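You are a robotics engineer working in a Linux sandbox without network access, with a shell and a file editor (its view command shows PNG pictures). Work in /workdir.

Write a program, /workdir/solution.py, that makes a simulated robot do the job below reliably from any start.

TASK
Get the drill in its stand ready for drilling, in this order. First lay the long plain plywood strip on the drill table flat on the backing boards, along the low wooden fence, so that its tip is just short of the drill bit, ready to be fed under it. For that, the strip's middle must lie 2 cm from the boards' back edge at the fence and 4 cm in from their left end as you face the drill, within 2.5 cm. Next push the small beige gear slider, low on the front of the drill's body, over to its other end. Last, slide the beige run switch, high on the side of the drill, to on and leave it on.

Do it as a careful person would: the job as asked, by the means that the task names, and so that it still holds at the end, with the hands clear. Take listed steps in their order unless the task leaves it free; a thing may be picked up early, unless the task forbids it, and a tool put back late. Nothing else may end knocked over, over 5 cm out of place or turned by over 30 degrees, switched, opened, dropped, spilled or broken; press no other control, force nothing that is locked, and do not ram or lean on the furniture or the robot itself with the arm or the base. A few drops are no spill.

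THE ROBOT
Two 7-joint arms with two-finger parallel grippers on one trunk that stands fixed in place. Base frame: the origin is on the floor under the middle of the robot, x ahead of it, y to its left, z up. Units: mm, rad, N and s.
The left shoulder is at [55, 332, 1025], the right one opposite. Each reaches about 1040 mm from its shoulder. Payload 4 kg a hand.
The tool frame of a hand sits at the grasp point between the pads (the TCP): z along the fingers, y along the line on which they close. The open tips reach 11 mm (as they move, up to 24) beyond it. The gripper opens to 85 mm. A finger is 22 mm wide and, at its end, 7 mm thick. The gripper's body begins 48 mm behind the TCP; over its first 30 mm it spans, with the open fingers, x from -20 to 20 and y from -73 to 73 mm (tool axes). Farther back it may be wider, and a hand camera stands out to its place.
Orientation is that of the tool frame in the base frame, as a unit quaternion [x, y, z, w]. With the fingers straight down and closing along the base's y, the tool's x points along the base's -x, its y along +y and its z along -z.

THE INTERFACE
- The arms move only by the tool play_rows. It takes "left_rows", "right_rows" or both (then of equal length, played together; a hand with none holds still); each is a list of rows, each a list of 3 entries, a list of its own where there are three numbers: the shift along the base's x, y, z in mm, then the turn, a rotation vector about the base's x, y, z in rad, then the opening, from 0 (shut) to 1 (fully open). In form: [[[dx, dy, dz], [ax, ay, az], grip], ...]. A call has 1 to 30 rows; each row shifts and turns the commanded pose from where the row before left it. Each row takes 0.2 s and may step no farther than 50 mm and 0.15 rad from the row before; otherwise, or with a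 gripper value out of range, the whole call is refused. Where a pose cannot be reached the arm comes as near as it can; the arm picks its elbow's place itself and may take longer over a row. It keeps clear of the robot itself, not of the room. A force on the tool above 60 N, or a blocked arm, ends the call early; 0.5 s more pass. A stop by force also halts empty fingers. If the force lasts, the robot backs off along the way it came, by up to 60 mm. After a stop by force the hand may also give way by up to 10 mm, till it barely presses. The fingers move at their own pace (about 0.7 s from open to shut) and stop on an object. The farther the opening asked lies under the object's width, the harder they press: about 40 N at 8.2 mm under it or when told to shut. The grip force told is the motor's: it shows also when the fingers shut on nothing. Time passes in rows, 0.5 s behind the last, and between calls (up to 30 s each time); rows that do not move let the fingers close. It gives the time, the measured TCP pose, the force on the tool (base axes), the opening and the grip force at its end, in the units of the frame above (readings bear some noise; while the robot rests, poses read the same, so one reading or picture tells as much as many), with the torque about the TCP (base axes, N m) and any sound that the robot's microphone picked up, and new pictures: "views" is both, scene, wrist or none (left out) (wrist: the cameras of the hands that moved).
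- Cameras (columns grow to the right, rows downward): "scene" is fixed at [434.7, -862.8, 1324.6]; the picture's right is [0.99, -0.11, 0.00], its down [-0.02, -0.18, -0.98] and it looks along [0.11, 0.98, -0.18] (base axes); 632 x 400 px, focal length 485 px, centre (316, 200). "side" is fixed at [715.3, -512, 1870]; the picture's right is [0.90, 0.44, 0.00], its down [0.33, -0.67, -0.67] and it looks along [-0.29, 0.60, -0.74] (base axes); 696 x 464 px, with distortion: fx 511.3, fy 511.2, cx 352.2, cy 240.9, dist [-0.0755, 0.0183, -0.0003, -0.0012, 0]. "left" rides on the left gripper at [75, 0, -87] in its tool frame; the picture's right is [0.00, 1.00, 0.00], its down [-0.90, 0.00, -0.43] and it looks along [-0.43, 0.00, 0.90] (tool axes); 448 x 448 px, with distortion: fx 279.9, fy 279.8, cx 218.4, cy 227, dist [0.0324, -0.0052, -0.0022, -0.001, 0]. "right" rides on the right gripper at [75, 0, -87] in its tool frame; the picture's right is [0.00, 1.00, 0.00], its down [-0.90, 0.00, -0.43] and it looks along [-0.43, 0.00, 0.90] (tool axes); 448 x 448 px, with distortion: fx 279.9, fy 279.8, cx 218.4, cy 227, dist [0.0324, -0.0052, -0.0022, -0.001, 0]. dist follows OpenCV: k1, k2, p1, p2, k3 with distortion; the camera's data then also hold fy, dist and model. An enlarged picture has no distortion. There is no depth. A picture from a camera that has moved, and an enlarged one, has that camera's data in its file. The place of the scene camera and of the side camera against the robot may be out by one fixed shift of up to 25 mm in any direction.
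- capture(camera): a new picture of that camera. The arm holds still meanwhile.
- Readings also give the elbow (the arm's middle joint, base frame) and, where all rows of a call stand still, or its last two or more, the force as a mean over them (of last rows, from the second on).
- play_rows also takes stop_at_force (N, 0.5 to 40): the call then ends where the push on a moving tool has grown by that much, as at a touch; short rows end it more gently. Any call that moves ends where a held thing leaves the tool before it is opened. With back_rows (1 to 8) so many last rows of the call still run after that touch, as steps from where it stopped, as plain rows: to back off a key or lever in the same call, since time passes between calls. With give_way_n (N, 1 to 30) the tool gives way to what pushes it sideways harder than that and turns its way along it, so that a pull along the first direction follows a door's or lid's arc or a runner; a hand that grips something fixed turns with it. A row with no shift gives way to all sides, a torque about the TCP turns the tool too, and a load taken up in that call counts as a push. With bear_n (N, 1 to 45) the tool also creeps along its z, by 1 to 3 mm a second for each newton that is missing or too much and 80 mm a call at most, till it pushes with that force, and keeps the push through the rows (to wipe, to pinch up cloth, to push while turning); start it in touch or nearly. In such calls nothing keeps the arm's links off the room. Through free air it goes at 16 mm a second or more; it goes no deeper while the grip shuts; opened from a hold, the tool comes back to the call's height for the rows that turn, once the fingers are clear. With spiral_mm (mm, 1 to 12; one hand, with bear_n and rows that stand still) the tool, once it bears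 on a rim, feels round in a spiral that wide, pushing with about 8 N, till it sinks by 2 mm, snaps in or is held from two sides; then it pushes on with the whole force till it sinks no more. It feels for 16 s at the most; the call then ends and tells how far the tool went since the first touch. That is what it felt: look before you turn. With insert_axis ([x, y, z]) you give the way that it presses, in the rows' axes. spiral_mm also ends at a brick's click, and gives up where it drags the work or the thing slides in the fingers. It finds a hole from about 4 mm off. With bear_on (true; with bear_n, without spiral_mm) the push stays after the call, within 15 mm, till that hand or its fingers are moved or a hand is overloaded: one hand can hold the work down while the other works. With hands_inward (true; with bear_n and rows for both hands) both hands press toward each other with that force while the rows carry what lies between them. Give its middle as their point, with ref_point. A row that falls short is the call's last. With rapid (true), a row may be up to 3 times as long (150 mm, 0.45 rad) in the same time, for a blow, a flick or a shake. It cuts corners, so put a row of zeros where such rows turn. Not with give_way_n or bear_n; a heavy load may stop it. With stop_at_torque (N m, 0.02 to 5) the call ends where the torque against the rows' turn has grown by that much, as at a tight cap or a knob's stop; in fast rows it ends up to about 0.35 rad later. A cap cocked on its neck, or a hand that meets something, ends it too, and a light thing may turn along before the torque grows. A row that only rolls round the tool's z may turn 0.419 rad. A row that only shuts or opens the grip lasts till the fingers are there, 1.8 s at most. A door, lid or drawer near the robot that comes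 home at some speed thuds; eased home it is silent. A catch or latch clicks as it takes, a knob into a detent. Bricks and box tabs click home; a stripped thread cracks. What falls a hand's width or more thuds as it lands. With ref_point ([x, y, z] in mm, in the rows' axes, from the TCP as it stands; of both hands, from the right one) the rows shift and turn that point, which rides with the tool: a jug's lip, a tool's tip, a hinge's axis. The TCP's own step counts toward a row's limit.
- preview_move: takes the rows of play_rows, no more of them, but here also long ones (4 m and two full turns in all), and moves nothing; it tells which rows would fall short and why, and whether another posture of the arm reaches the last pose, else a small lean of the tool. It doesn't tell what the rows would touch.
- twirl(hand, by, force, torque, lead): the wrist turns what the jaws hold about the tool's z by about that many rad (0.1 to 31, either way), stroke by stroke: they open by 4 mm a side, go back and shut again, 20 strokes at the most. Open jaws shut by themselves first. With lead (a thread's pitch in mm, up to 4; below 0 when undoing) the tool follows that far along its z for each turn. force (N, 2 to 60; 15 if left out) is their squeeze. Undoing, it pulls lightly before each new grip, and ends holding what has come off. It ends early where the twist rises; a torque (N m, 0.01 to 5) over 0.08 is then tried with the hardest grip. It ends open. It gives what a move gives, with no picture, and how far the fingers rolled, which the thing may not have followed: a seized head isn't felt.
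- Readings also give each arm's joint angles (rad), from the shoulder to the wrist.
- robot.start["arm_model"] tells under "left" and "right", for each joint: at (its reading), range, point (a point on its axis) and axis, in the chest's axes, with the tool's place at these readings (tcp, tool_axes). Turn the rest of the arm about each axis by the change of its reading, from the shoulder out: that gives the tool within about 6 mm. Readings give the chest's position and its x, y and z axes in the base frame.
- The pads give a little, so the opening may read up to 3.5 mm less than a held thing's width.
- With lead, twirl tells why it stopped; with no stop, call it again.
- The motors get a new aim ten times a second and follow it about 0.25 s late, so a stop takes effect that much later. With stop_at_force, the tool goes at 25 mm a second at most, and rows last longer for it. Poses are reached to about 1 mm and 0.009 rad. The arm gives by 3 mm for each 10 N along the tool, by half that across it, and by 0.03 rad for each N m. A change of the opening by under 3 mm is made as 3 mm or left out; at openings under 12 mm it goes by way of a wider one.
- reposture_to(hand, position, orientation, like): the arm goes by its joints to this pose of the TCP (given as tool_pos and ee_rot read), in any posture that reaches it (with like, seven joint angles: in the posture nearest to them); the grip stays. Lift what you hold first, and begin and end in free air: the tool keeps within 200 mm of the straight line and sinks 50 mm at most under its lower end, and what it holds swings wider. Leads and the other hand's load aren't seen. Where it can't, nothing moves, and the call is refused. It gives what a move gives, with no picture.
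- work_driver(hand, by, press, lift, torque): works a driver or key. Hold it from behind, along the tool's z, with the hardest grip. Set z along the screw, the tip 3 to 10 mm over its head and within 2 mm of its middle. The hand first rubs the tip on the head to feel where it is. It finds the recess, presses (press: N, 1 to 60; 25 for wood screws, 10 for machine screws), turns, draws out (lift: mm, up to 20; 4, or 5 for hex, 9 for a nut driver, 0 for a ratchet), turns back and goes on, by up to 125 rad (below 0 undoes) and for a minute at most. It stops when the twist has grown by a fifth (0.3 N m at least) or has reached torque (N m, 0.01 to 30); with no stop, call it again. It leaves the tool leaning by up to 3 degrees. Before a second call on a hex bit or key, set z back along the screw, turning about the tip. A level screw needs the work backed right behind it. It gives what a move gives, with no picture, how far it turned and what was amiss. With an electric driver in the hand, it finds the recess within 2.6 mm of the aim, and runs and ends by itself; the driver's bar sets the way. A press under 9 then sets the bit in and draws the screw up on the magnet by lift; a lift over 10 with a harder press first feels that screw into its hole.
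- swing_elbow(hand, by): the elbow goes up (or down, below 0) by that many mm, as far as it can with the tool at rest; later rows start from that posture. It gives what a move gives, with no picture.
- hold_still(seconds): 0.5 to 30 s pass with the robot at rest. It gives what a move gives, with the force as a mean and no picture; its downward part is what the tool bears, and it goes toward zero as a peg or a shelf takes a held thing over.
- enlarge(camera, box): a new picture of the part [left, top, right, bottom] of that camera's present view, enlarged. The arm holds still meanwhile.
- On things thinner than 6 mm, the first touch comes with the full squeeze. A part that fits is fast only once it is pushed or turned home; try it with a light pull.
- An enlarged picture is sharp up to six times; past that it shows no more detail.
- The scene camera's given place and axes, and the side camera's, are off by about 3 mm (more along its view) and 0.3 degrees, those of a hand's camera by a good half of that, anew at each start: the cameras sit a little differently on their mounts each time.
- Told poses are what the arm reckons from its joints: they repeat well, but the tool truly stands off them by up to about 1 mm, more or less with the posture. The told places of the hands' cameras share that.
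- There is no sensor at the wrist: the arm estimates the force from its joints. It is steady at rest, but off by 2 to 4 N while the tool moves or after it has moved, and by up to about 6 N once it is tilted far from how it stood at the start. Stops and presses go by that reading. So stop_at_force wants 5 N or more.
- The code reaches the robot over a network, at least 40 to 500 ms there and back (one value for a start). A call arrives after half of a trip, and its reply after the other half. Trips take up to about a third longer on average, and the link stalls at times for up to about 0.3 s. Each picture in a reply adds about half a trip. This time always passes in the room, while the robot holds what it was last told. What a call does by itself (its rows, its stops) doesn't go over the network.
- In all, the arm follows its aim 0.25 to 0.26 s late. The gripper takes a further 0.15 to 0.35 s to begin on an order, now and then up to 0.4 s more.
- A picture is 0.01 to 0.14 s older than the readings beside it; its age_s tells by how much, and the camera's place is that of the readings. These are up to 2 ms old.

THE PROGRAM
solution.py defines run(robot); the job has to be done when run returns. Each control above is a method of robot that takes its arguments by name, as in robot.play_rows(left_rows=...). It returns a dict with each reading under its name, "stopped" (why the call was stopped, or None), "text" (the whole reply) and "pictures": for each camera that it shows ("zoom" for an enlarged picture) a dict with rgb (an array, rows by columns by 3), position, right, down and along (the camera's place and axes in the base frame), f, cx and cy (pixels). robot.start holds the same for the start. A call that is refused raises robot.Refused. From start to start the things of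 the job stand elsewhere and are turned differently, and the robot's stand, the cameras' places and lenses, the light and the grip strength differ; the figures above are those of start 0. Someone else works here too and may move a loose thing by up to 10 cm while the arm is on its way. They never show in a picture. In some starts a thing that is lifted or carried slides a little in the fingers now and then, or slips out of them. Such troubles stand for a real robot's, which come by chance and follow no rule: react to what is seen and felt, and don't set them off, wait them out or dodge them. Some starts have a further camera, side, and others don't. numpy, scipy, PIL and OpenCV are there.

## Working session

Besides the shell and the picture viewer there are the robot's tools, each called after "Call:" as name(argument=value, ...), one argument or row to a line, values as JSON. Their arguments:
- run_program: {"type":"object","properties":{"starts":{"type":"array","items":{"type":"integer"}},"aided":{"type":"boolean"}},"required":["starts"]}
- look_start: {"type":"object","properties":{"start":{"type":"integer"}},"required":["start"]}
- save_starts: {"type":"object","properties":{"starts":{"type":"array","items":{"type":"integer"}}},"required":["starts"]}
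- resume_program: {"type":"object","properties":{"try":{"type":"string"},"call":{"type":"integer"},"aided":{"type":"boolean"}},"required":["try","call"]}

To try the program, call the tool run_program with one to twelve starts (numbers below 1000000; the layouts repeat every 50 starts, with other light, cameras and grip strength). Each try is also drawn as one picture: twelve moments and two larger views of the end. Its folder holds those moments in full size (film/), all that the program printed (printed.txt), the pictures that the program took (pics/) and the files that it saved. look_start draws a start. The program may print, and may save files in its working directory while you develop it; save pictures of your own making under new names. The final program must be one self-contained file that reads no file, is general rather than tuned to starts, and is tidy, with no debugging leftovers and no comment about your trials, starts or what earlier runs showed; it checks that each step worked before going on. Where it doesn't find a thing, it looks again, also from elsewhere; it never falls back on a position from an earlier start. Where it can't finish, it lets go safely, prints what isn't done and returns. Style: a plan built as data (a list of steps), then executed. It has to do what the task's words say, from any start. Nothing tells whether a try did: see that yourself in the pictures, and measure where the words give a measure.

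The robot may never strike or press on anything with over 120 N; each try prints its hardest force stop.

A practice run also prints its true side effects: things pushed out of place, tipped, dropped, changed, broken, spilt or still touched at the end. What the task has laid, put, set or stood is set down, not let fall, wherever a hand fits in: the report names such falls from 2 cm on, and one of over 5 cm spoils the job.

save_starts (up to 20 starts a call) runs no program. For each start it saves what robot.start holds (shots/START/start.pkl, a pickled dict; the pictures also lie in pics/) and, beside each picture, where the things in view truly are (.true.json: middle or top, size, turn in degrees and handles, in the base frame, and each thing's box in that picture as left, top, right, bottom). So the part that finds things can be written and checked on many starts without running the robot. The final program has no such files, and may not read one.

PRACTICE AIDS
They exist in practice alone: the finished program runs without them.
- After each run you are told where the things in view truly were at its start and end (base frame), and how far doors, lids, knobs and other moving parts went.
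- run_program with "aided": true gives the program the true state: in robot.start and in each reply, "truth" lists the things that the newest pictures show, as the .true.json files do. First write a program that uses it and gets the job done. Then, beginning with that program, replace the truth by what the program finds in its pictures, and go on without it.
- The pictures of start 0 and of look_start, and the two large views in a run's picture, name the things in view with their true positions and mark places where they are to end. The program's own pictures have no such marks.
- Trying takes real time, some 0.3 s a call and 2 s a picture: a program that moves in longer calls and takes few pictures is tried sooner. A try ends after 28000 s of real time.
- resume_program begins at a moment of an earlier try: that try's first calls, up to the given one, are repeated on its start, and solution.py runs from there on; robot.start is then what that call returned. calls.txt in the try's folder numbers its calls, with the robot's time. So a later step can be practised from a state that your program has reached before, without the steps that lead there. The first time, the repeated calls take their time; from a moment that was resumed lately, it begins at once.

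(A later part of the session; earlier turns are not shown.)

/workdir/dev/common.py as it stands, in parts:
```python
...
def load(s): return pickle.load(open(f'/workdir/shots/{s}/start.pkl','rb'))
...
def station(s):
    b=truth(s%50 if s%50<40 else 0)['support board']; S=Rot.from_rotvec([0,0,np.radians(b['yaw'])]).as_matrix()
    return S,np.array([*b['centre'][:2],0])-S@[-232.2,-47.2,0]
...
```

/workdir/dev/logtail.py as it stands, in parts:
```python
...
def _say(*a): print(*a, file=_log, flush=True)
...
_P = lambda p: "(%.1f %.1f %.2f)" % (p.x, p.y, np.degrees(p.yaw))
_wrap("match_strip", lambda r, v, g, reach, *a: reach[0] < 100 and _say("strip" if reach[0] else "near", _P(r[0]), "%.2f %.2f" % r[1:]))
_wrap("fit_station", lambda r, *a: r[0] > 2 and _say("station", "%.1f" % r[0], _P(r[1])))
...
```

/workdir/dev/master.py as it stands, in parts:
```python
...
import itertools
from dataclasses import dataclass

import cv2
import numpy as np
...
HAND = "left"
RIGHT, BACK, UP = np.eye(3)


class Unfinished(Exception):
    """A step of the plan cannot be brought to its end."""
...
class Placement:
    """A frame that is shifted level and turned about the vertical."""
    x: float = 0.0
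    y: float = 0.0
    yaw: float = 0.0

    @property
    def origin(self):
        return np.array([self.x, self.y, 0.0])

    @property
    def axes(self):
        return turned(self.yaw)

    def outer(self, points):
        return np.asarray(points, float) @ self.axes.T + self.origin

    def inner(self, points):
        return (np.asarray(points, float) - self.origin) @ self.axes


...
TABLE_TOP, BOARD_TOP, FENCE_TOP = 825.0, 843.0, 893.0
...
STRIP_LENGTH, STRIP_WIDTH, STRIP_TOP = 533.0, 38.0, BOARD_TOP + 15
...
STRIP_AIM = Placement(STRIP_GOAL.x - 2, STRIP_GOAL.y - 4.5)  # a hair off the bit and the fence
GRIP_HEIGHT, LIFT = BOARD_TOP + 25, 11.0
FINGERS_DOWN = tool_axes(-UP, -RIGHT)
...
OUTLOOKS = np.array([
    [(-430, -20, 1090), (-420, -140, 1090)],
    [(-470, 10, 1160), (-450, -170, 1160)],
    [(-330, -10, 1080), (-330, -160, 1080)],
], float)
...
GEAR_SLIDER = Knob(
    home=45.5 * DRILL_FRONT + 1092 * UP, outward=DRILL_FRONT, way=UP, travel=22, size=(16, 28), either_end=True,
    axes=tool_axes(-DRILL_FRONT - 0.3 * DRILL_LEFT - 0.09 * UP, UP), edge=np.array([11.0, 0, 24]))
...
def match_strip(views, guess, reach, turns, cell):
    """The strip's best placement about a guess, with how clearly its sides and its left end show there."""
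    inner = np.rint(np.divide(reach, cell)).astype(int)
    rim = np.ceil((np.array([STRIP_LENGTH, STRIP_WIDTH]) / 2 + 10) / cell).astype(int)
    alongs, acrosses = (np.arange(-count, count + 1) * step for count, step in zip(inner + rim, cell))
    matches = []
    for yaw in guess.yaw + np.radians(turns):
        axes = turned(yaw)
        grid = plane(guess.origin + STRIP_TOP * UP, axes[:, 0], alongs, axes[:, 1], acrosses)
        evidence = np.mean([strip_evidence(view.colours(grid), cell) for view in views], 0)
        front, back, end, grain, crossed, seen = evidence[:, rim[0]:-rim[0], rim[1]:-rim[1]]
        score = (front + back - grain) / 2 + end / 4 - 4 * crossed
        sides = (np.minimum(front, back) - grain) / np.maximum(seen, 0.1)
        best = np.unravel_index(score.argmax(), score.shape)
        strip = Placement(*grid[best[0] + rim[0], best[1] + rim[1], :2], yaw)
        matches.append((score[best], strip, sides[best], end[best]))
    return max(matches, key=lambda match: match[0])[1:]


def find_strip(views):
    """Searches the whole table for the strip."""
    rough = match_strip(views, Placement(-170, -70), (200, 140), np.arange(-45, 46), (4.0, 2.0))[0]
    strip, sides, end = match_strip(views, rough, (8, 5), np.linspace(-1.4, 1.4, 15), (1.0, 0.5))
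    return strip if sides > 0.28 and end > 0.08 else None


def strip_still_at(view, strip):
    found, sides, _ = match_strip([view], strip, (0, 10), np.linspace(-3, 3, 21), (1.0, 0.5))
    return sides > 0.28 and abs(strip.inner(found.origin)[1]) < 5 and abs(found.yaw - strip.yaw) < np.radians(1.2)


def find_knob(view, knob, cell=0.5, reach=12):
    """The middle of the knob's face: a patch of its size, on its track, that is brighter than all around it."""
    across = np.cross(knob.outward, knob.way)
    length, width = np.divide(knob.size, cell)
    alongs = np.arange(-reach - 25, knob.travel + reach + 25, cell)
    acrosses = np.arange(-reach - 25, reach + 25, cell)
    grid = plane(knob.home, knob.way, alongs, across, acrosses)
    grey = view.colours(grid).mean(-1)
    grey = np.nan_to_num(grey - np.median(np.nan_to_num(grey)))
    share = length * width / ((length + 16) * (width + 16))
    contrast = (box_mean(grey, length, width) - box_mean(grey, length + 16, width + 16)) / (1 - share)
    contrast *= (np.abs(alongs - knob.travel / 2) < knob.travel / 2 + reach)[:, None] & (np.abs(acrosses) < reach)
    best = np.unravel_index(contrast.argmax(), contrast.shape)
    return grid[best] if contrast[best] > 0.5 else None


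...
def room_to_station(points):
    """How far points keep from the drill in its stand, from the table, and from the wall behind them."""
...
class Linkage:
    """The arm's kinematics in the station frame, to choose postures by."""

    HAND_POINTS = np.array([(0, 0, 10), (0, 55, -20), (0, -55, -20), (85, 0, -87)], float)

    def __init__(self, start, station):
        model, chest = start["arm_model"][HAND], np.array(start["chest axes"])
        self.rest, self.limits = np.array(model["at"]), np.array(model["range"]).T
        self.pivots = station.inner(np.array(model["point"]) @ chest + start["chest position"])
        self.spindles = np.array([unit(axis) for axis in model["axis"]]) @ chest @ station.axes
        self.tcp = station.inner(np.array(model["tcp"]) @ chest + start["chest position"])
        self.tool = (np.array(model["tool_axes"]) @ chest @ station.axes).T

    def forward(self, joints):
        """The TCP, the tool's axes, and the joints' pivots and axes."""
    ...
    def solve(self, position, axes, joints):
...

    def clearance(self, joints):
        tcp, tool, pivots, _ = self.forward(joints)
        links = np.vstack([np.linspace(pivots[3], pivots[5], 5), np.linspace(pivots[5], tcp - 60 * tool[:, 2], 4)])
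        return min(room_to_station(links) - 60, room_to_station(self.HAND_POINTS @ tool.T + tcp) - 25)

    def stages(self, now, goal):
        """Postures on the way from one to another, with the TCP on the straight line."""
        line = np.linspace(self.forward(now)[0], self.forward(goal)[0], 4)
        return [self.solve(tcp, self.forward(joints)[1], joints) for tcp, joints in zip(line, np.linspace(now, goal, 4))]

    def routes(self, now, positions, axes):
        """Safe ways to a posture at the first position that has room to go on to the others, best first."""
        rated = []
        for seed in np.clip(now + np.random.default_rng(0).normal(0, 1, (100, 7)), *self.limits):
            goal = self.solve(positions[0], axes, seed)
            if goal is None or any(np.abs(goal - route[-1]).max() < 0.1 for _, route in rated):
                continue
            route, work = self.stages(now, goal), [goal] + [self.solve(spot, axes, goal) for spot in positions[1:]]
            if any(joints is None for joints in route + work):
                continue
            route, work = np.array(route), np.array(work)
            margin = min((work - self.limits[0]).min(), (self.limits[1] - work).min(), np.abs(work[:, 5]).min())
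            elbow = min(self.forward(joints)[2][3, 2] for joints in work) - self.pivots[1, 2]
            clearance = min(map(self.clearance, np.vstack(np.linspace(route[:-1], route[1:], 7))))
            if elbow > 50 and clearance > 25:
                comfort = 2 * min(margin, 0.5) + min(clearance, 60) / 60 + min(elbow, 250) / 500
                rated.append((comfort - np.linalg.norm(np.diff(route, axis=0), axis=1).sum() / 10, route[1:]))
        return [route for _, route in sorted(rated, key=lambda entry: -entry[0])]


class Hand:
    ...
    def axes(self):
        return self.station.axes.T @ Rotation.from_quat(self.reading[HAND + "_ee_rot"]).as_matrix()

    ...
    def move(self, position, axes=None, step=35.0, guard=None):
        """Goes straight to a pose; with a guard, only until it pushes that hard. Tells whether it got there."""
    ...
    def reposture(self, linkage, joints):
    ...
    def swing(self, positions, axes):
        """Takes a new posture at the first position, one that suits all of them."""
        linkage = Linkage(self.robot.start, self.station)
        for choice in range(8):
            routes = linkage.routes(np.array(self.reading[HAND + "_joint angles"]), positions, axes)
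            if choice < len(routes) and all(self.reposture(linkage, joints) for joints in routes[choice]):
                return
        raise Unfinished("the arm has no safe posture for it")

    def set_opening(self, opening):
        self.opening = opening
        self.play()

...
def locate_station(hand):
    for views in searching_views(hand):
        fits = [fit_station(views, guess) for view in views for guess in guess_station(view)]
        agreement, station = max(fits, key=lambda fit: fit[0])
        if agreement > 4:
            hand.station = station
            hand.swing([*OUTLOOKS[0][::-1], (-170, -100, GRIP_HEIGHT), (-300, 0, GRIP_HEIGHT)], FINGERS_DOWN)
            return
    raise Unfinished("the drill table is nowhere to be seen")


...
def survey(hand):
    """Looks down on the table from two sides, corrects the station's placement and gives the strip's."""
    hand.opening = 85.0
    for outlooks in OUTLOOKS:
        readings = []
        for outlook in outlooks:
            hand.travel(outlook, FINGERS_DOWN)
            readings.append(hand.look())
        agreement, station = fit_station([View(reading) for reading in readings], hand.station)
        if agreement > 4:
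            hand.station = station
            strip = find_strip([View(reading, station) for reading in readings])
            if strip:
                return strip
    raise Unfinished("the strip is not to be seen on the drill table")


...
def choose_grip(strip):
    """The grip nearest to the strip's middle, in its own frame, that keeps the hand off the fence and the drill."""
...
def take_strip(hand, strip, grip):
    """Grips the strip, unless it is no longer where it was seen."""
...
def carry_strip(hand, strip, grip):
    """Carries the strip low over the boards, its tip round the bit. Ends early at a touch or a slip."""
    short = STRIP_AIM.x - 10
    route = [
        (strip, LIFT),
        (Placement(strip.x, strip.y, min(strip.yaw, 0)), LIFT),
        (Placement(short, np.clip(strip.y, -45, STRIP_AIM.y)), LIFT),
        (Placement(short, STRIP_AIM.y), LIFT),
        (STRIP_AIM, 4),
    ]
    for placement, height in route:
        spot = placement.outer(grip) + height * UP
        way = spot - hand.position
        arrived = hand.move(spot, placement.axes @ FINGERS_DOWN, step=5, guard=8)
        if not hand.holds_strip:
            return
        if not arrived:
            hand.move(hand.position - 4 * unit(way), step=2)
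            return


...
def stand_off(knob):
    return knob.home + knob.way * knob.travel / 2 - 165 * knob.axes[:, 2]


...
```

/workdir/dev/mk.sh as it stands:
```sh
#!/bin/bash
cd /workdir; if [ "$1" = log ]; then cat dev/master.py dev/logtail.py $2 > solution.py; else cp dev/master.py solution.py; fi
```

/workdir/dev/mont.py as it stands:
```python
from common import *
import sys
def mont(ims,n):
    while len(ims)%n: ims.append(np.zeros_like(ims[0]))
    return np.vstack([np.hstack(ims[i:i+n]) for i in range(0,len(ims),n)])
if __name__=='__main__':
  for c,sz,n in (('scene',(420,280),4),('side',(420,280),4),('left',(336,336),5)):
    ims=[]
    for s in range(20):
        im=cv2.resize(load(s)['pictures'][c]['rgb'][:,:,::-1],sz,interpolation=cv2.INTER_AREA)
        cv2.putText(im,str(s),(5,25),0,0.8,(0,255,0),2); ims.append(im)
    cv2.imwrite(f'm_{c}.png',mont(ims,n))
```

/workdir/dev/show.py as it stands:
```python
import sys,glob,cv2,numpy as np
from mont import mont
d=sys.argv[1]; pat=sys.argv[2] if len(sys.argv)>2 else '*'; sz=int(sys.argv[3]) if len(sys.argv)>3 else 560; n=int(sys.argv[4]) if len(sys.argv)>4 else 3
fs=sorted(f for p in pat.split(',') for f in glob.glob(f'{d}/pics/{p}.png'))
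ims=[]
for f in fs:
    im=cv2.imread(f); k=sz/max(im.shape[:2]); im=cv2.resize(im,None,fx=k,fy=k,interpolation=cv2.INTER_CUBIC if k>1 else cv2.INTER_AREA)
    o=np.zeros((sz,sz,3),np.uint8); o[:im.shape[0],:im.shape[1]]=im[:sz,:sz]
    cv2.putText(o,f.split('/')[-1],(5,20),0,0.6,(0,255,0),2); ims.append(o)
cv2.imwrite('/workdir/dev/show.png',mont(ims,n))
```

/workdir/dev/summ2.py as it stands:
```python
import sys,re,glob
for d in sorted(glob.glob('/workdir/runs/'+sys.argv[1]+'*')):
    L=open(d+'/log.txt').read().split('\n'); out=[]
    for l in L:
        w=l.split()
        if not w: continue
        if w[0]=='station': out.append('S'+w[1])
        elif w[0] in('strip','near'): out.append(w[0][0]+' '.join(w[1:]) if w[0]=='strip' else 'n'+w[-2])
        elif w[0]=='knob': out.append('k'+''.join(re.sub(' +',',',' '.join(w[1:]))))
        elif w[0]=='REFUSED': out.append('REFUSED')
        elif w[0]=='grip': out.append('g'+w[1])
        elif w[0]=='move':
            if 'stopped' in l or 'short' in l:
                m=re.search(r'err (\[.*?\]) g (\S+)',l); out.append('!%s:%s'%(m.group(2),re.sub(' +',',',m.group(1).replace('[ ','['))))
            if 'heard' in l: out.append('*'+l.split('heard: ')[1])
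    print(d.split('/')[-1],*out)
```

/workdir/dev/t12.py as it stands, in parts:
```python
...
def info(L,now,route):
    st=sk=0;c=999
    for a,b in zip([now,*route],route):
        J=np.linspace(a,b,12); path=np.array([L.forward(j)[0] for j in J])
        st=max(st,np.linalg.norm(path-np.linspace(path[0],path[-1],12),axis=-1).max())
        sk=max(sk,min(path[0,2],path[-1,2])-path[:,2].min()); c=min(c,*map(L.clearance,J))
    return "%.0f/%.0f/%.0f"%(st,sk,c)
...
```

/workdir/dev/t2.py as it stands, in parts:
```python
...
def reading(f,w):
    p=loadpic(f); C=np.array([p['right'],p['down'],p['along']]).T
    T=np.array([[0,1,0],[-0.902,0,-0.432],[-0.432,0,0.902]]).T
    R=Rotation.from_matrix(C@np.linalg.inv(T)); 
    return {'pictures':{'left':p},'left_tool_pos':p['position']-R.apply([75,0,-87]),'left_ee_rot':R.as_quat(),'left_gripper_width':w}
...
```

View /workdir/dev/a.png

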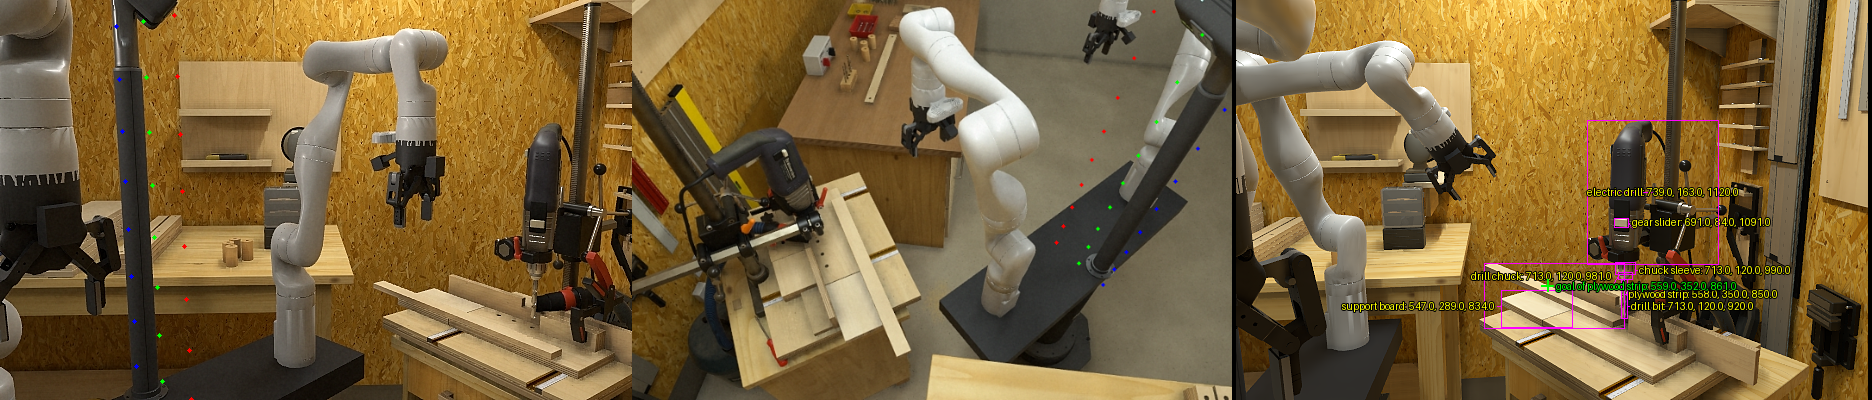

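```bash
cd /workdir/dev; python - <<'E'
s=open('master.py').read()
s=s.replace('''(85, 0, -87)], float)
''','''(85, 0, -87)], float)
    MAST = np.array([-65.0, 0, 0])  # from the chest
''')
s=s.replace('''        self.tool = (np.array(model["tool_axes"]) @ chest @ station.axes).T
''','''        self.tool = (np.array(model["tool_axes"]) @ chest @ station.axes).T
        self.mast = station.inner(self.MAST @ chest + start["chest position"])
''')
old=s[s.index('    def clearance(self'):s.index('    def stages')]
new='''    def clearance(self, joints):
        """How far the arm and the hand keep from the station and from the robot's mast."""
        tcp, tool, pivots, _ = self.forward(joints)
        links = np.vstack([np.linspace(pivots[3], pivots[5], 5), np.linspace(pivots[5], tcp - 60 * tool[:, 2], 4)])
        to_mast = np.linalg.norm((links - self.mast)[:, :2], axis=1).min()
        return min(room_to_station(links) - 60, room_to_station(self.HAND_POINTS @ tool.T + tcp) - 25, to_mast - 110)

'''
s=s.replace(old,new)
old=s[s.index('        linkage = Linkage(self.robot.start, self.station)'):s.index('        raise Unfinished("the arm has no safe')]
new='''        linkage, refused = Linkage(self.robot.start, self.station), []
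        for _ in range(8):
            routes = linkage.routes(np.array(self.reading[HAND + "_joint angles"]), positions, axes)
            routes = [route for route in routes if all(np.abs(route[-1] - goal).max() > 0.3 for goal in refused)]
            if not routes:
                break
            if all(self.reposture(linkage, joints) for joints in routes[0]):
                return
            refused.append(routes[0][-1])
'''
s=s.replace(old,new)
open('master.py','w').write(s)
E
python t12.py | sed 's/  */ /g' | head -12; python - <<'E'
from master import *
import common as C
from t12 import info
st=C.load(0); S,o=C.station(0); L=Linkage(st,Placement(o[0],o[1],np.arctan2(S[1,0],S[0,0])))
k=GEAR_SLIDER; ends=[k.home+k.way*a-k.axes@k.edge for a in(-25,k.travel)]
for q in (-1.5,-1,-0.539,0,0.5,1):
  now=L.solve(OUTLOOKS[0][1],FINGERS_DOWN,np.array([q,0.014,q+0.197,1.705,0.01,1.424,-1.962]))
  P=L.routes(now,[stand_off(k)-40*k.axes[:,2],*ends],k.axes)
  print(q,len(P),P[0].round(1).tolist(),info(L,now,P[0]))
E
./mk.sh log
```

```text
0 [713. 120.] | 25 [-0.2 0. -0. 1.7 0. 1.4 -1.9] 8/3/162 | 12 [ 1.5 1.1 0.8 1. 0.8 1.5 -1.8] 24/6/63 | 22 [ 0.7 -0.3 0.7 1.7 -0.5 0.8 -2.3] 17/0/50 1.0
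1 [490. 660.] | 16 [-1.8 -0.1 -0.2 1.8 -0. 1.4 -1.3] 15/0/145 | 18 [-2.1 -0.8 -2.2 1.7 0.9 1.3 -2.1] 20/0/109 | 20 [-1.4 -0.2 0.3 1.7 -1. 1.5 -1.7] 29/2/72 0.8
2 [490. 660.] | 29 [-1.8 -0.1 -0.2 1.8 -0. 1.4 -1.3] 1/0/162 | 17 [-2.1 -0.8 -2.2 1.7 0.9 1.3 -2.1] 19/0/109 | 21 [-1.3 -0.2 0.4 1.7 -1. 1.5 -1.7] 28/1/72 0.8
3 [713. 120.] | 32 [-0.3 0. -0. 1.7 0. 1.4 -1.9] 8/0/130 | 12 [ 1.4 1.1 0.7 1. 0.8 1.6 -1.8] 23/5/70 | 23 [ 0.9 -0.3 0.8 1.7 -0.4 0.7 -2.5] 16/0/55 0.8
5 [490. 660.] | 29 [-2. -0.1 -0.4 1.8 -0. 1.4 -1.3] 1/0/162 | 15 [-2.2 -0.8 -2.3 1.7 0.9 1.4 -2.1] 17/0/107 | 20 [-1.3 -0.2 0.4 1.7 -1. 1.5 -1.7] 31/3/71 0.8
7 [490. 660.] | 16 [-1.8 -0.1 -0.2 1.8 -0. 1.4 -1.3] 15/0/144 | 17 [-2.1 -0.8 -2.2 1.7 0.9 1.3 -2.1] 20/0/109 | 21 [-1.4 -0.2 0.3 1.7 -1. 1.5 -1.7] 29/2/72 0.8
8 [763. 120.] | 25 [-0.4 0.1 -0.2 1.6 0. 1.4 -2. ] 10/0/134 | 14 [ 1.4 1.1 0.8 0.8 0.8 1.5 -1.7] 25/7/95 | 25 [ 0.9 -0.2 1. 1.6 -0.7 0.8 -2.2] 15/0/56 0.9
9 [763. 120.] | 23 [-0.4 0.1 -0.2 1.6 0. 1.4 -2. ] 10/0/132 | 14 [ 1.4 1.1 0.8 0.8 0.8 1.5 -1.7] 25/7/95 | 24 [ 0.9 -0.2 0.9 1.6 -0.7 0.8 -2.2] 15/0/56 0.9
12 [763. 170.] | 20 [ 0.4 0.2 0.9 1.6 -0.1 1.5 -1.6] 13/0/162 | 14 [ 1.3 1. 0.6 1.1 1. 1.5 -1.9] 16/1/104 | 35 [ 1.1 -0.2 1.2 1.6 -0.7 0.9 -2.1] 15/0/57 0.7
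13 [763. 170.] | 20 [ 0.4 0.2 0.9 1.6 -0.1 1.5 -1.7] 13/0/162 | 14 [ 1.3 1. 0.6 1.1 1. 1.5 -1.9] 16/1/104 | 37 [ 1.1 -0.2 1.2 1.6 -0.7 0.9 -2.2] 15/0/57 0.7
22 [763. 120.] | 19 [ 0.4 0.1 0.7 1.6 -0.1 1.4 -1.9] 11/0/162 | 14 [ 1.3 1.1 0.7 0.8 0.9 1.5 -1.8] 15/1/105 | 33 [ 1. -0.2 1. 1.6 -0.6 0.8 -2.3] 14/0/59 0.9
26 [490. 660.] | 28 [-1.9 -0.1 -0.3 1.8 -0. 1.4 -1.3] 1/0/162 | 14 [-2.1 -0.8 -2.2 1.7 0.9 1.3 -2.1] 18/0/109 | 22 [-1.4 -0.2 0.4 1.7 -1. 1.5 -1.7] 27/1/72 0.8
-1.5 4 [[-1.6, -0.4, -1.9, 1.7, 0.3, 1.3, -2.2], [-1.7, -0.8, -2.3, 1.4, 0.7, 1.5, -2.2], [-1.8, -1.0, -2.7, 0.9, 1.1, 1.6, -1.9]] 23/0/29
-1 5 [[0.1, 0.3, -0.4, 1.4, 0.2, 1.7, -2.2], [0.9, 0.7, 0.3, 0.8, 0.5, 2.0, -1.9], [1.5, 1.1, 0.8, 1.0, 0.8, 1.5, -1.8]] 37/21/63
-0.539 11 [[0.4, 0.3, -0.1, 1.4, 0.3, 1.7, -2.2], [1.0, 0.7, 0.3, 0.9, 0.5, 1.9, -1.9], [1.4, 1.0, 0.7, 1.0, 0.9, 1.6, -1.8]] 27/10/73
0 13 [[0.7, 0.3, 0.3, 1.4, 0.2, 1.7, -2.1], [1.2, 0.7, 0.6, 1.0, 0.5, 1.8, -1.9], [1.5, 1.1, 0.8, 1.0, 0.8, 1.5, -1.8]] 21/3/64
0.5 11 [[1.1, 0.3, 0.7, 1.5, 0.3, 1.6, -2.1], [1.3, 0.8, 0.7, 1.1, 0.5, 1.7, -1.9], [1.5, 1.1, 0.8, 1.0, 0.8, 1.5, -1.8]] 15/0/64
1 13 [[1.4, 0.4, 1.0, 1.6, 0.3, 1.5, -2.1], [1.5, 0.8, 0.9, 1.2, 0.5, 1.6, -2.0], [1.5, 1.1, 0.8, 1.0, 0.8, 1.5, -1.8]] 14/0/59
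```

Call:
run_program(
  starts=[0,53,54],
)

```text
start 0: the program ran to its end; ended at 132 s after 60 calls; force stops 0; side effects: none; picture: runs/018_start0/film.png
truly, at the start (base frame, mm): plywood strip middle [550.0, 190.0, 850.0], turned -57.0 degrees; support board middle [547.0, 289.0, 834.0], turned -57.0 degrees; gear slider middle [691.0, 84.0, 1091.0], slid to -0.0 (shut 0.0, open 22.0); electric drill middle [739.0, 163.0, 1120.0], slid to -0.0 (shut 0.0, open 48.0); orange clamp lever middle [772.0, 257.0, 1104.0], turned to -0.0 degrees (shut 0.0, open 80.0); chuck sleeve middle [713.0, 120.0, 990.0], turned to 0.0 degrees (shut 0.0, open 180.0); drill chuck middle [713.0, 120.0, 981.0], turned to 0.0 degrees (shut 0.0, open 360.0); clear case lid middle [138.0, 696.0, 1015.0], turned to 0.0 degrees (shut 0.0, open 120.0)
truly, at the end (base frame, mm): plywood strip middle [558.0, 351.0, 850.0], turned -57.0 degrees; support board middle [547.0, 289.0, 834.0], turned -57.0 degrees; gear slider middle [691.0, 84.0, 1113.0], slid to 22.0 (shut 0.0, open 22.0); drill run switch middle [694.0, 159.0, 1236.0], slid to 16.0 (shut 0.0, open 16.0); drill trigger middle [748.0, 179.0, 1243.0], slid to -0.0 (shut 0.0, open 7.0); electric drill middle [739.0, 163.0, 1120.0], slid to -0.0 (shut 0.0, open 48.0); orange clamp lever middle [772.0, 257.0, 1104.0], turned to -0.0 degrees (shut 0.0, open 80.0); chuck sleeve middle [713.0, 120.0, 990.0], turned to 0.0 degrees (shut 0.0, open 180.0); drill chuck middle [713.0, 120.0, 981.0], turned to 0.0 degrees (shut 0.0, open 360.0); feed lever middle [876.0, 159.0, 1098.0], turned to -0.0 degrees (shut 0.0, open 100.0); drill carriage middle [859.0, 245.0, 1035.0], slid to -0.0 (shut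 0.0, open 27.0); drill bit middle [713.0, 120.0, 920.0], turned -90.0 degrees; clamp trigger middle [811.0, 39.0, 999.0], turned to -0.0 degrees (shut 0.0, open 14.0)
truly, parts that move: gear slider slides from 0 (shut) to 22 (open) mm: -0 at the start, -0 to 22 on the way, 22 at the end; electric drill slides from 0 (shut) to 48 (open) mm: -0 at the start, -0 to -0 on the way, -0 at the end; orange clamp lever turns from 0 (shut) to 80 (open) degrees: -0 at the start, -0 to -0 on the way, -0 at the end; chuck sleeve turns from 0 (shut) to 180 (open) degrees: 0 at the start, 0 to 0 on the way, 0 at the end; drill chuck turns from 0 (shut) to 360 (open) degrees: 0 at the start, 0 to 0 on the way, 0 at the end; clear case lid turns from 0 (shut) to 120 (open) degrees: 0 at the start, 0 to 0 on the way, 0 at the end; boom crank turns from 0 (shut) to 280 (open) degrees: -0 at the start, -0 to -0 on the way, -0 at the end; drill fence slides from 0 (shut) to 20 (open) mm: 0 at the start, 0 to 0 on the way, 0 at the end
Done: the strip lies along the fence, the gear slider is at its other end and the drill is on.

start 53: the program ran to its end; ended at 118 s after 61 calls; force stops 0; side effects: none; picture: runs/018_start53/film.png
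truly, at the start (base frame, mm): plywood strip middle [550.0, 190.0, 850.0], turned -57.0 degrees; support board middle [547.0, 289.0, 834.0], turned -57.0 degrees; gear slider middle [691.0, 84.0, 1091.0], slid to -0.0 (shut 0.0, open 22.0); drill run switch middle [685.0, 146.0, 1236.0], slid to 0.0 (shut 0.0, open 16.0); electric drill middle [739.0, 163.0, 1120.0], slid to -0.0 (shut 0.0, open 48.0); orange clamp lever middle [772.0, 257.0, 1104.0], turned to -0.0 degrees (shut 0.0, open 80.0); drill trigger middle [748.0, 179.0, 1243.0], slid to -0.0 (shut 0.0, open 7.0); chuck sleeve middle [713.0, 120.0, 990.0], turned to 0.0 degrees (shut 0.0, open 180.0); dowel pin middle [164.0, 708.0, 1038.0], turned 0.0 degrees; clear case lid middle [138.0, 696.0, 1015.0], turned to 0.0 degrees (shut 0.0, open 120.0); dowel pin middle [164.0, 708.0, 998.0], turned 0.0 degrees
truly, at the end (base frame, mm): plywood strip middle [556.0, 354.0, 850.0], turned -56.0 degrees; support board middle [547.0, 289.0, 834.0], turned -57.0 degrees; gear slider middle [691.0, 84.0, 1113.0], slid to 22.0 (shut 0.0, open 22.0); drill run switch middle [694.0, 159.0, 1236.0], slid to 16.0 (shut 0.0, open 16.0); drill trigger middle [748.0, 179.0, 1243.0], slid to -0.0 (shut 0.0, open 7.0); electric drill middle [739.0, 163.0, 1120.0], slid to -0.0 (shut 0.0, open 48.0); orange clamp lever middle [772.0, 257.0, 1104.0], turned to -0.0 degrees (shut 0.0, open 80.0); chuck sleeve middle [713.0, 120.0, 990.0], turned to 0.0 degrees (shut 0.0, open 180.0); feed lever middle [876.0, 159.0, 1098.0], turned to -0.0 degrees (shut 0.0, open 100.0); drill carriage middle [859.0, 245.0, 1035.0], slid to -0.0 (shut 0.0, open 27.0); drill bit middle [713.0, 120.0, 920.0], turned -90.0 degrees; clamp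 trigger middle [811.0, 39.0, 999.0], turned to -0.0 degrees (shut 0.0, open 14.0)
truly, parts that move: gear slider slides from 0 (shut) to 22 (open) mm: -0 at the start, -0 to 22 on the way, 22 at the end; drill run switch slides from 0 (shut) to 16 (open) mm: 0 at the start, 0 to 16 on the way, 16 at the end; electric drill slides from 0 (shut) to 48 (open) mm: -0 at the start, -0 to -0 on the way, -0 at the end; orange clamp lever turns from 0 (shut) to 80 (open) degrees: -0 at the start, -0 to -0 on the way, -0 at the end; drill trigger slides from 0 (shut) to 7 (open) mm: -0 at the start, -0 to -0 on the way, -0 at the end; chuck sleeve turns from 0 (shut) to 180 (open) degrees: 0 at the start, 0 to 0 on the way, 0 at the end; clear case lid turns from 0 (shut) to 120 (open) degrees: 0 at the start, 0 to 0 on the way, 0 at the end; sander switch slides from 0 (shut) to 12 (open) mm: 0 at the start, 0 to 0 on the way, 0 at the end
Done: the strip lies along the fence, the gear slider is at its other end and the drill is on.

start 54: the program ran to its end; ended at 147 s after 61 calls; force stops 0; side effects: none; picture: runs/018_start54/film.png
truly, at the start (base frame, mm): plywood strip middle [550.0, 190.0, 850.0], turned -57.0 degrees; support board middle [547.0, 289.0, 834.0], turned -57.0 degrees; gear slider middle [691.0, 84.0, 1091.0], slid to -0.0 (shut 0.0, open 22.0); drill run switch middle [685.0, 146.0, 1236.0], slid to 0.0 (shut 0.0, open 16.0); electric drill middle [739.0, 163.0, 1120.0], slid to -0.0 (shut 0.0, open 48.0); orange clamp lever middle [772.0, 257.0, 1104.0], turned to -0.0 degrees (shut 0.0, open 80.0); drill trigger middle [748.0, 179.0, 1243.0], slid to -0.0 (shut 0.0, open 7.0); chuck sleeve middle [713.0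, 120.0, 990.0], turned to 0.0 degrees (shut 0.0, open 180.0); dowel pin middle [164.0, 708.0, 1038.0], turned 0.0 degrees; clear case lid middle [138.0, 696.0, 1015.0], turned to 0.0 degrees (shut 0.0, open 120.0); dowel pin middle [164.0, 708.0, 998.0], turned 0.0 degrees
truly, at the end (base frame, mm): plywood strip middle [558.0, 355.0, 850.0], turned -57.0 degrees; support board middle [547.0, 289.0, 834.0], turned -57.0 degrees; gear slider middle [691.0, 84.0, 1113.0], slid to 22.0 (shut 0.0, open 22.0); drill run switch middle [694.0, 159.0, 1236.0], slid to 16.0 (shut 0.0, open 16.0); drill trigger middle [748.0, 179.0, 1243.0], slid to -0.0 (shut 0.0, open 7.0); electric drill middle [739.0, 163.0, 1120.0], slid to -0.0 (shut 0.0, open 48.0); orange clamp lever middle [772.0, 257.0, 1104.0], turned to -0.0 degrees (shut 0.0, open 80.0); chuck sleeve middle [713.0, 120.0, 990.0], turned to 0.0 degrees (shut 0.0, open 180.0); feed lever middle [876.0, 159.0, 1098.0], turned to -0.0 degrees (shut 0.0, open 100.0); drill carriage middle [859.0, 245.0, 1035.0], slid to -0.0 (shut 0.0, open 27.0); drill bit middle [713.0, 120.0, 920.0], turned -90.0 degrees; clamp trigger middle [811.0, 39.0, 998.0], turned to -0.0 degrees (shut 0.0, open 14.0)
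truly, parts that move: gear slider slides from 0 (shut) to 22 (open) mm: -0 at the start, -0 to 22 on the way, 22 at the end; drill run switch slides from 0 (shut) to 16 (open) mm: 0 at the start, 0 to 16 on the way, 16 at the end; electric drill slides from 0 (shut) to 48 (open) mm: -0 at the start, -0 to -0 on the way, -0 at the end; orange clamp lever turns from 0 (shut) to 80 (open) degrees: -0 at the start, -0 to -0 on the way, -0 at the end; drill trigger slides from 0 (shut) to 7 (open) mm: -0 at the start, -0 to -0 on the way, -0 at the end; chuck sleeve turns from 0 (shut) to 180 (open) degrees: 0 at the start, 0 to 0 on the way, 0 at the end; clear case lid turns from 0 (shut) to 120 (open) degrees: 0 at the start, 0 to 0 on the way, 0 at the end; sander switch slides from 0 (shut) to 12 (open) mm: 0 at the start, 0 to 0 on the way, 0 at the end
Done: the strip lies along the fence, the gear slider is at its other end and the drill is on.
```

```bash
cd /workdir; python dev/summ2.py 018; python dev/show.py runs/017_start0 '008_left,010_left,032_left,034_left' 448 4
```

```text
018_start0 S7.3 S5.1 s(-150.0 -98.5 -0.40) 0.64 0.48 g-25.0 n0.56 n0.51 S6.2 s(-282.0 0.0 0.00) 0.64 0.40 k[1.5,3.5] !6:[,5.8,-11.2,-0.,] *click k[24.,3.] k[,1.,-0.5] !6:[-15.1,-6.8,0.5] *click k[17.,-0.5]
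018_start53 S7.5 S7.0 s(-147.0 -99.5 -0.40) 0.68 0.48 g-25.0 n0.60 n0.58 S6.1 s(-280.2 -3.9 0.40) 0.68 0.40 k[1.,0.] !6:[,6.9,-14.,-0.2] *click k[22.5,0.,] k[-2.5,-0.5] !6:[-11.4,-6.4,-0.2] *click k[13.,0.]
018_start54 S7.4 S7.0 s(-146.0 -99.5 -0.20) 0.68 0.48 g-25.0 n0.55 n0.49 !6:[0.2,0.5,5.,] S5.8 s(-279.0 -3.0 0.20) 0.68 0.40 k[-1.,0.5] !6:[,7.8,-15.,-0.1] *click k[21.,1.] k[-2.,-1.5] !6:[-13.7,-6.5,-0.7] *click k[14.,-1.5]
```

View /workdir/dev/show.png

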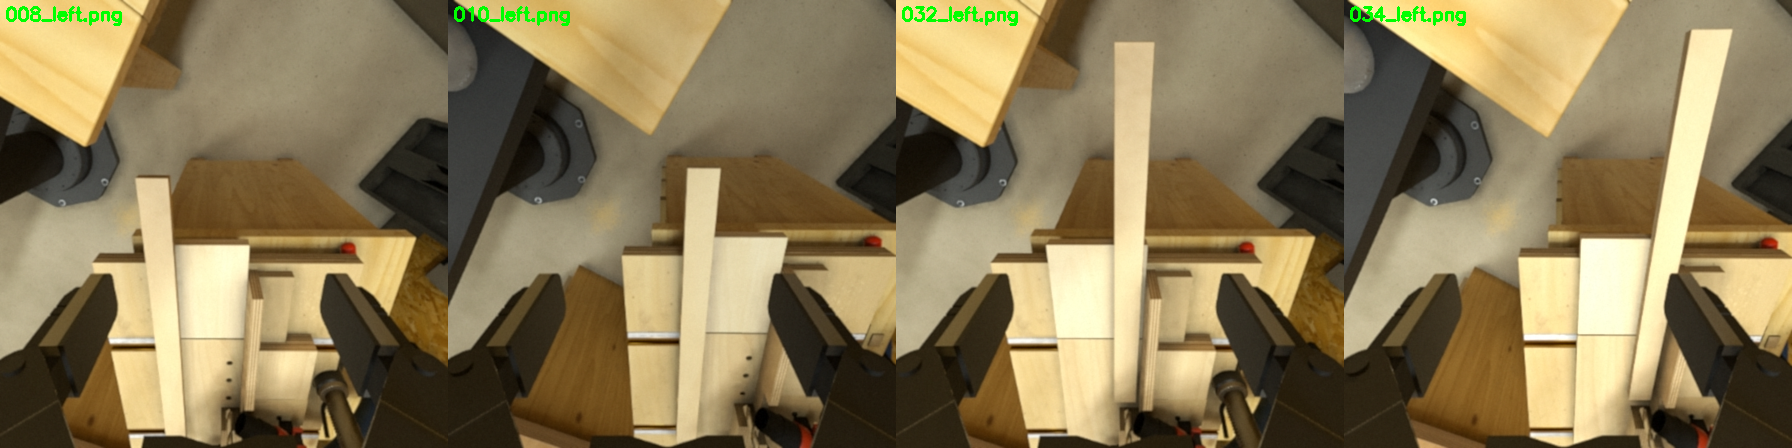

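```bash
cd /workdir/dev; grep -B3 -A2 "g 6 stopped" ../runs/018_start54/log.txt | head -6 | cut -c1-200; python - <<'E'
s=open('master.py').read()
s=s.replace('''    """A frame that is shifted level and turned about the vertical."""
    x: float = 0.0
    y: float = 0.0
    yaw: float = 0.0
''','''    """A frame that is shifted, and turned about the vertical."""
    x: float = 0.0
    y: float = 0.0
    yaw: float = 0.0
    z: float = 0.0
''').replace("return np.array([self.x, self.y, 0.0])","return np.array([self.x, self.y, self.z])")
s=s.replace('''    """The strip's best placement about a guess, with how clearly its sides and its left end show there."""''','''    """The best match about a guess: its score, the strip's placement, how clearly its sides and left end show."""''')
s=s.replace(":2], yaw)\n        matches",":2], yaw, guess.z)\n        matches")
s=s.replace("return max(matches, key=lambda match: match[0])[1:]","return max(matches, key=score_of)")
old=s[s.index('def find_strip'):s.index('def find_knob')]
new='''def find_strip(views):
    """Searches for the strip all over the boards, and on the table before them."""
    matches = []
    for middle, reach in ((Placement(-170, -40), (200, 100)), (Placement(-100, -170, z=-BOARDS_THICK), (200, 50))):
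        _, rough, _, _ = match_strip(views, middle, reach, np.arange(-45, 46), (4.0, 2.0))
        matches.append(match_strip(views, rough, (8, 5), np.linspace(-1.4, 1.4, 15), (1.0, 0.5)))
    _, strip, sides, end = max(matches, key=score_of)
    return strip if sides > 0.28 and end > 0.08 else None


def strip_still_at(view, strip):
    _, found, sides, _ = match_strip([view], strip, (0, 10), np.linspace(-3, 3, 21), (1.0, 0.5))
    return sides > 0.28 and abs(strip.inner(found.origin)[1]) < 5 and abs(found.yaw - strip.yaw) < np.radians(1.2)


'''
s=s.replace(old,new)
s=s.replace("from dataclasses import dataclass\n","from dataclasses import dataclass\nfrom operator import itemgetter\n")
s=s.replace("RIGHT, BACK, UP = np.eye(3)\n","RIGHT, BACK, UP = np.eye(3)\nscore_of = itemgetter(0)\n")
s=s.replace("max(fits, key=lambda fit: fit[0])","max(fits, key=score_of)").replace("sorted(rated, key=lambda entry: -entry[0])","sorted(rated, key=score_of, reverse=True)")
s=s.replace("z=-BOARDS_THICK","z=TABLE_TOP - BOARD_TOP").replace('''    for middle, reach in ((Placement(-170, -40), (200, 100)), (Placement(-100, -170, z=TABLE_TOP - BOARD_TOP), (200, 50))):
''','''    for middle, reach in STRIP_AREAS:
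''')
s=s.replace('''GRIP_HEIGHT, LIFT =''','''STRIP_AREAS = [(Placement(-170, -40), (200, 100)), (Placement(-100, -170, z=TABLE_TOP - BOARD_TOP), (200, 50))]
GRIP_HEIGHT, LIFT =''')
s=s.replace("        (strip, LIFT),\n","        (Placement(strip.x, strip.y, strip.yaw), LIFT),\n")
s=s.replace('''hand.station)
        if agreement > 4:
            hand.station = station
            strip''','''hand.station)
        if agreement > 2.5:
            hand.station = station
            strip''')
open('master.py','w').write(s)
s=open('logtail.py').read()
s=s.replace('''_P(r[0]), "%.2f %.2f" % r[1:]''','''_P(r[1]), "z%.0f/%.2f" % (r[1].z, r[0]), "%.2f %.2f" % r[2:]''')
open('logtail.py','w').write(s)
E
cat > harness.py <<'E'

def _misplace(hand, x, y, deg, z, drop):
    strip = survey(hand); grip = choose_grip(strip); _say("MISPLACE", x, y, deg, z)
    if not take_strip(hand, strip, grip): _say("no take"); return
    T = Placement(x, y, np.radians(deg), z)
    for P, h in [(Placement(strip.x, strip.y, strip.yaw), 11), (Placement(strip.x, -40), 11), (Placement(x, y), 11), (Placement(x, y, T.yaw), 11), (T, drop)]:
        hand.move(P.outer(grip) + h * UP, P.axes @ FINGERS_DOWN, step=8, guard=8)
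    hand.set_opening(STRIP_WIDTH + 16); hand.loaded = False
    hand.move(hand.position + 80 * UP, step=15)
_CASES = [(-290, -25, 2, 0, 11), (-200, -60, -12, 0, 0), (-120, -165, 0, -18, 0), (-190, -75, 9, 0, 0), (-255, -25, -3, 0, 11), (-90, -70, 0, 0, 0)]
PLAN = PLAN[:2] + [s for c in _CASES for s in (("mis", _misplace, c), ("lay", lay_strip, ()))]
E
./mk.sh log dev/harness.py; grep -n "score_of\|match_strip" master.py
```

```text
 move [-314.8  -45.   879. ] err [ 0.6 -1.4  0.2] g 8 ok F [ 1.1  0.8 -2.7] w 38.2 t 48.1
 move [-314.8   -3.2  879. ] err [-0.2  1.  -0.2] g 8 ok F [ 0.8 -0.4 -2.7] w 38.2 t 50.6
 move [-304.8   -3.2  872. ] err [ 0.5 -0.7  1. ] g 8 ok F [ 0.6  0.6 -1.8] w 38.2 t 52.0
 move [-304.3   -3.9  867. ] err [0.2 0.5 5. ] g 6 stopped in row 4 (left hand): the force on the tool changed by as much as w F [ 0.4 -0.7 -0.2] w 38.2 t 53.5
 move [-303.8   -3.1  952. ] err [-1.  -0.9 -0.2] g None ok F [ 1.3  0.2 -1.2] w 54.4 t 56.9
 move [-430.  -20. 1090.] err [-0.6  0.7  0. ] g None ok F [ 1.7 -0.  -0.8] w 85.3 t 58.8
16:score_of = itemgetter(0)
282:def match_strip(views, guess, reach, turns, cell):
298:    return max(matches, key=score_of)
305:        _, rough, _, _ = match_strip(views, middle, reach, np.arange(-45, 46), (4.0, 2.0))
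306:        matches.append(match_strip(views, rough, (8, 5), np.linspace(-1.4, 1.4, 15), (1.0, 0.5)))
307:    _, strip, sides, end = max(matches, key=score_of)
312:    _, found, sides, _ = match_strip([view], strip, (0, 10), np.linspace(-3, 3, 21), (1.0, 0.5))
410:        return [route for _, route in sorted(rated, key=score_of, reverse=True)]
504:        agreement, station = max(fits, key=score_of)
```

Call:
run_program(
  starts=[8,1],
)

```text
start 8: the program ran to its end; ended at 499 s after 276 calls; force stops 0; side effects: none; picture: runs/019_start8/film.png
truly, at the start (base frame, mm): plywood strip middle [600.0, 190.0, 850.0], turned -57.0 degrees; support board middle [597.0, 289.0, 834.0], turned -57.0 degrees; gear slider middle [741.0, 84.0, 1091.0], slid to -0.0 (shut 0.0, open 22.0); drill run switch middle [735.0, 146.0, 1236.0], slid to 0.0 (shut 0.0, open 16.0); clear case lid middle [188.0, 696.0, 1015.0], turned to 0.0 degrees (shut 0.0, open 120.0); wooden roller middle [40.0, 510.0, 910.0], turned -31.0 degrees; dowel pin middle [162.0, 707.0, 1038.0], turned 0.0 degrees; wooden roller middle [80.0, 575.0, 910.0], turned -21.0 degrees; electric drill middle [789.0, 163.0, 1120.0], slid to -0.0 (shut 0.0, open 48.0)
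truly, at the end (base frame, mm): plywood strip middle [610.0, 352.0, 850.0], turned -57.0 degrees; support board middle [597.0, 289.0, 834.0], turned -57.0 degrees; gear slider middle [741.0, 84.0, 1091.0], slid to -0.0 (shut 0.0, open 22.0); drill run switch middle [735.0, 146.0, 1236.0], slid to 0.0 (shut 0.0, open 16.0); clear case lid middle [188.0, 696.0, 1015.0], turned to 0.0 degrees (shut 0.0, open 120.0); dowel pin middle [162.0, 707.0, 1038.0], turned 0.0 degrees; wooden roller middle [80.0, 575.0, 910.0], turned -21.0 degrees; dowel case middle [188.0, 713.0, 980.0], turned -90.0 degrees; sander switch middle [225.0, 744.0, 1254.0], slid to 0.0 (shut 0.0, open 12.0); wooden roller middle [40.0, 510.0, 910.0], turned -31.0 degrees; disc sander middle [240.0, 780.0, 1177.0], turned -90.0 degrees; electric drill middle [789.0, 163.0, 1120.0], slid to -0.0 (shut 0.0, open 48.0)
truly, parts that move: gear slider slides from 0 (shut) to 22 (open) mm: -0 at the start, -0 to -0 on the way, -0 at the end; drill run switch slides from 0 (shut) to 16 (open) mm: 0 at the start, 0 to 0 on the way, 0 at the end; clear case lid turns from 0 (shut) to 120 (open) degrees: 0 at the start, 0 to 0 on the way, 0 at the end; electric drill slides from 0 (shut) to 48 (open) mm: -0 at the start, -0 to -0 on the way, -0 at the end; sander switch slides from 0 (shut) to 12 (open) mm: 0 at the start, 0 to 0 on the way, 0 at the end; chuck sleeve turns from 0 (shut) to 180 (open) degrees: 0 at the start, 0 to 0 on the way, 0 at the end; drill chuck turns from 0 (shut) to 360 (open) degrees: 0 at the start, 0 to 0 on the way, 0 at the end; boom crank turns from 0 (shut) to 280 (open) degrees: -0 at the start, -0 to -0 on the way, -0 at the end
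Done: the strip lies along the fence, the gear slider is at its other end and the drill is on.

start 1: the program ran to its end; ended at 484 s after 262 calls; force stops 0; side effects: none; picture: runs/019_start1/film.png
truly, at the start (base frame, mm): plywood strip middle [325.0, 594.0, 850.0], turned -12.0 degrees; support board middle [253.0, 662.0, 834.0], turned -12.0 degrees; gear slider middle [500.0, 619.0, 1091.0], slid to -0.0 (shut 0.0, open 22.0); drill run switch middle [452.0, 658.0, 1236.0], slid to 0.0 (shut 0.0, open 16.0); chuck sleeve middle [490.0, 660.0, 990.0], turned to 0.0 degrees (shut 0.0, open 180.0); drill chuck middle [490.0, 660.0, 981.0], turned to 0.0 degrees (shut 0.0, open 360.0); electric drill middle [478.0, 709.0, 1120.0], slid to -0.0 (shut 0.0, open 48.0); drill bit middle [490.0, 660.0, 920.0], turned -45.0 degrees; drill trigger middle [473.0, 727.0, 1243.0], slid to -0.0 (shut 0.0, open 7.0); backing board middle [494.0, 611.0, 834.0], turned -12.0 degrees; clamp trigger middle [617.0, 672.0, 999.0], turned to -0.0 degrees (shut 0.0, open 14.0); bar clamp middle [619.0, 683.0, 898.0], turned -12.0 degrees
truly, at the end (base frame, mm): plywood strip middle [216.0, 713.0, 850.0], turned -12.0 degrees; support board middle [252.0, 662.0, 834.0], turned -12.0 degrees; gear slider middle [500.0, 619.0, 1091.0], slid to -0.0 (shut 0.0, open 22.0); drill run switch middle [452.0, 658.0, 1236.0], slid to 0.0 (shut 0.0, open 16.0); clear case lid middle [-324.0, 660.0, 1015.0], turned to 0.0 degrees (shut 0.0, open 120.0); wooden roller middle [-315.0, 499.0, 910.0], turned 24.0 degrees; dowel case middle [-336.0, 672.0, 980.0], turned -45.0 degrees; orange clamp lever middle [435.0, 799.0, 1104.0], turned to -0.0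 degrees (shut 0.0, open 80.0); wooden roller middle [-297.0, 424.0, 910.0], turned 14.0 degrees; disc sander middle [-347.0, 757.0, 1177.0], turned -45.0 degrees; electric drill middle [478.0, 709.0, 1120.0], slid to -0.0 (shut 0.0, open 48.0)
truly, parts that move: gear slider slides from 0 (shut) to 22 (open) mm: -0 at the start, -0 to -0 on the way, -0 at the end; drill run switch slides from 0 (shut) to 16 (open) mm: 0 at the start, 0 to 0 on the way, 0 at the end; chuck sleeve turns from 0 (shut) to 180 (open) degrees: 0 at the start, 0 to 0 on the way, 0 at the end; drill chuck turns from 0 (shut) to 360 (open) degrees: 0 at the start, 0 to 0 on the way, 0 at the end; electric drill slides from 0 (shut) to 48 (open) mm: -0 at the start, -0 to -0 on the way, -0 at the end; drill trigger slides from 0 (shut) to 7 (open) mm: -0 at the start, -0 to -0 on the way, -0 at the end; clamp trigger turns from 0 (shut) to 14 (open) degrees: -0 at the start, -0 to -0 on the way, -0 at the end; orange clamp lever turns from 0 (shut) to 80 (open) degrees: -0 at the start, -0 to -0 on the way, -0 at the end
Done: the strip lies along the fence, the gear slider is at its other end and the drill is on.
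```

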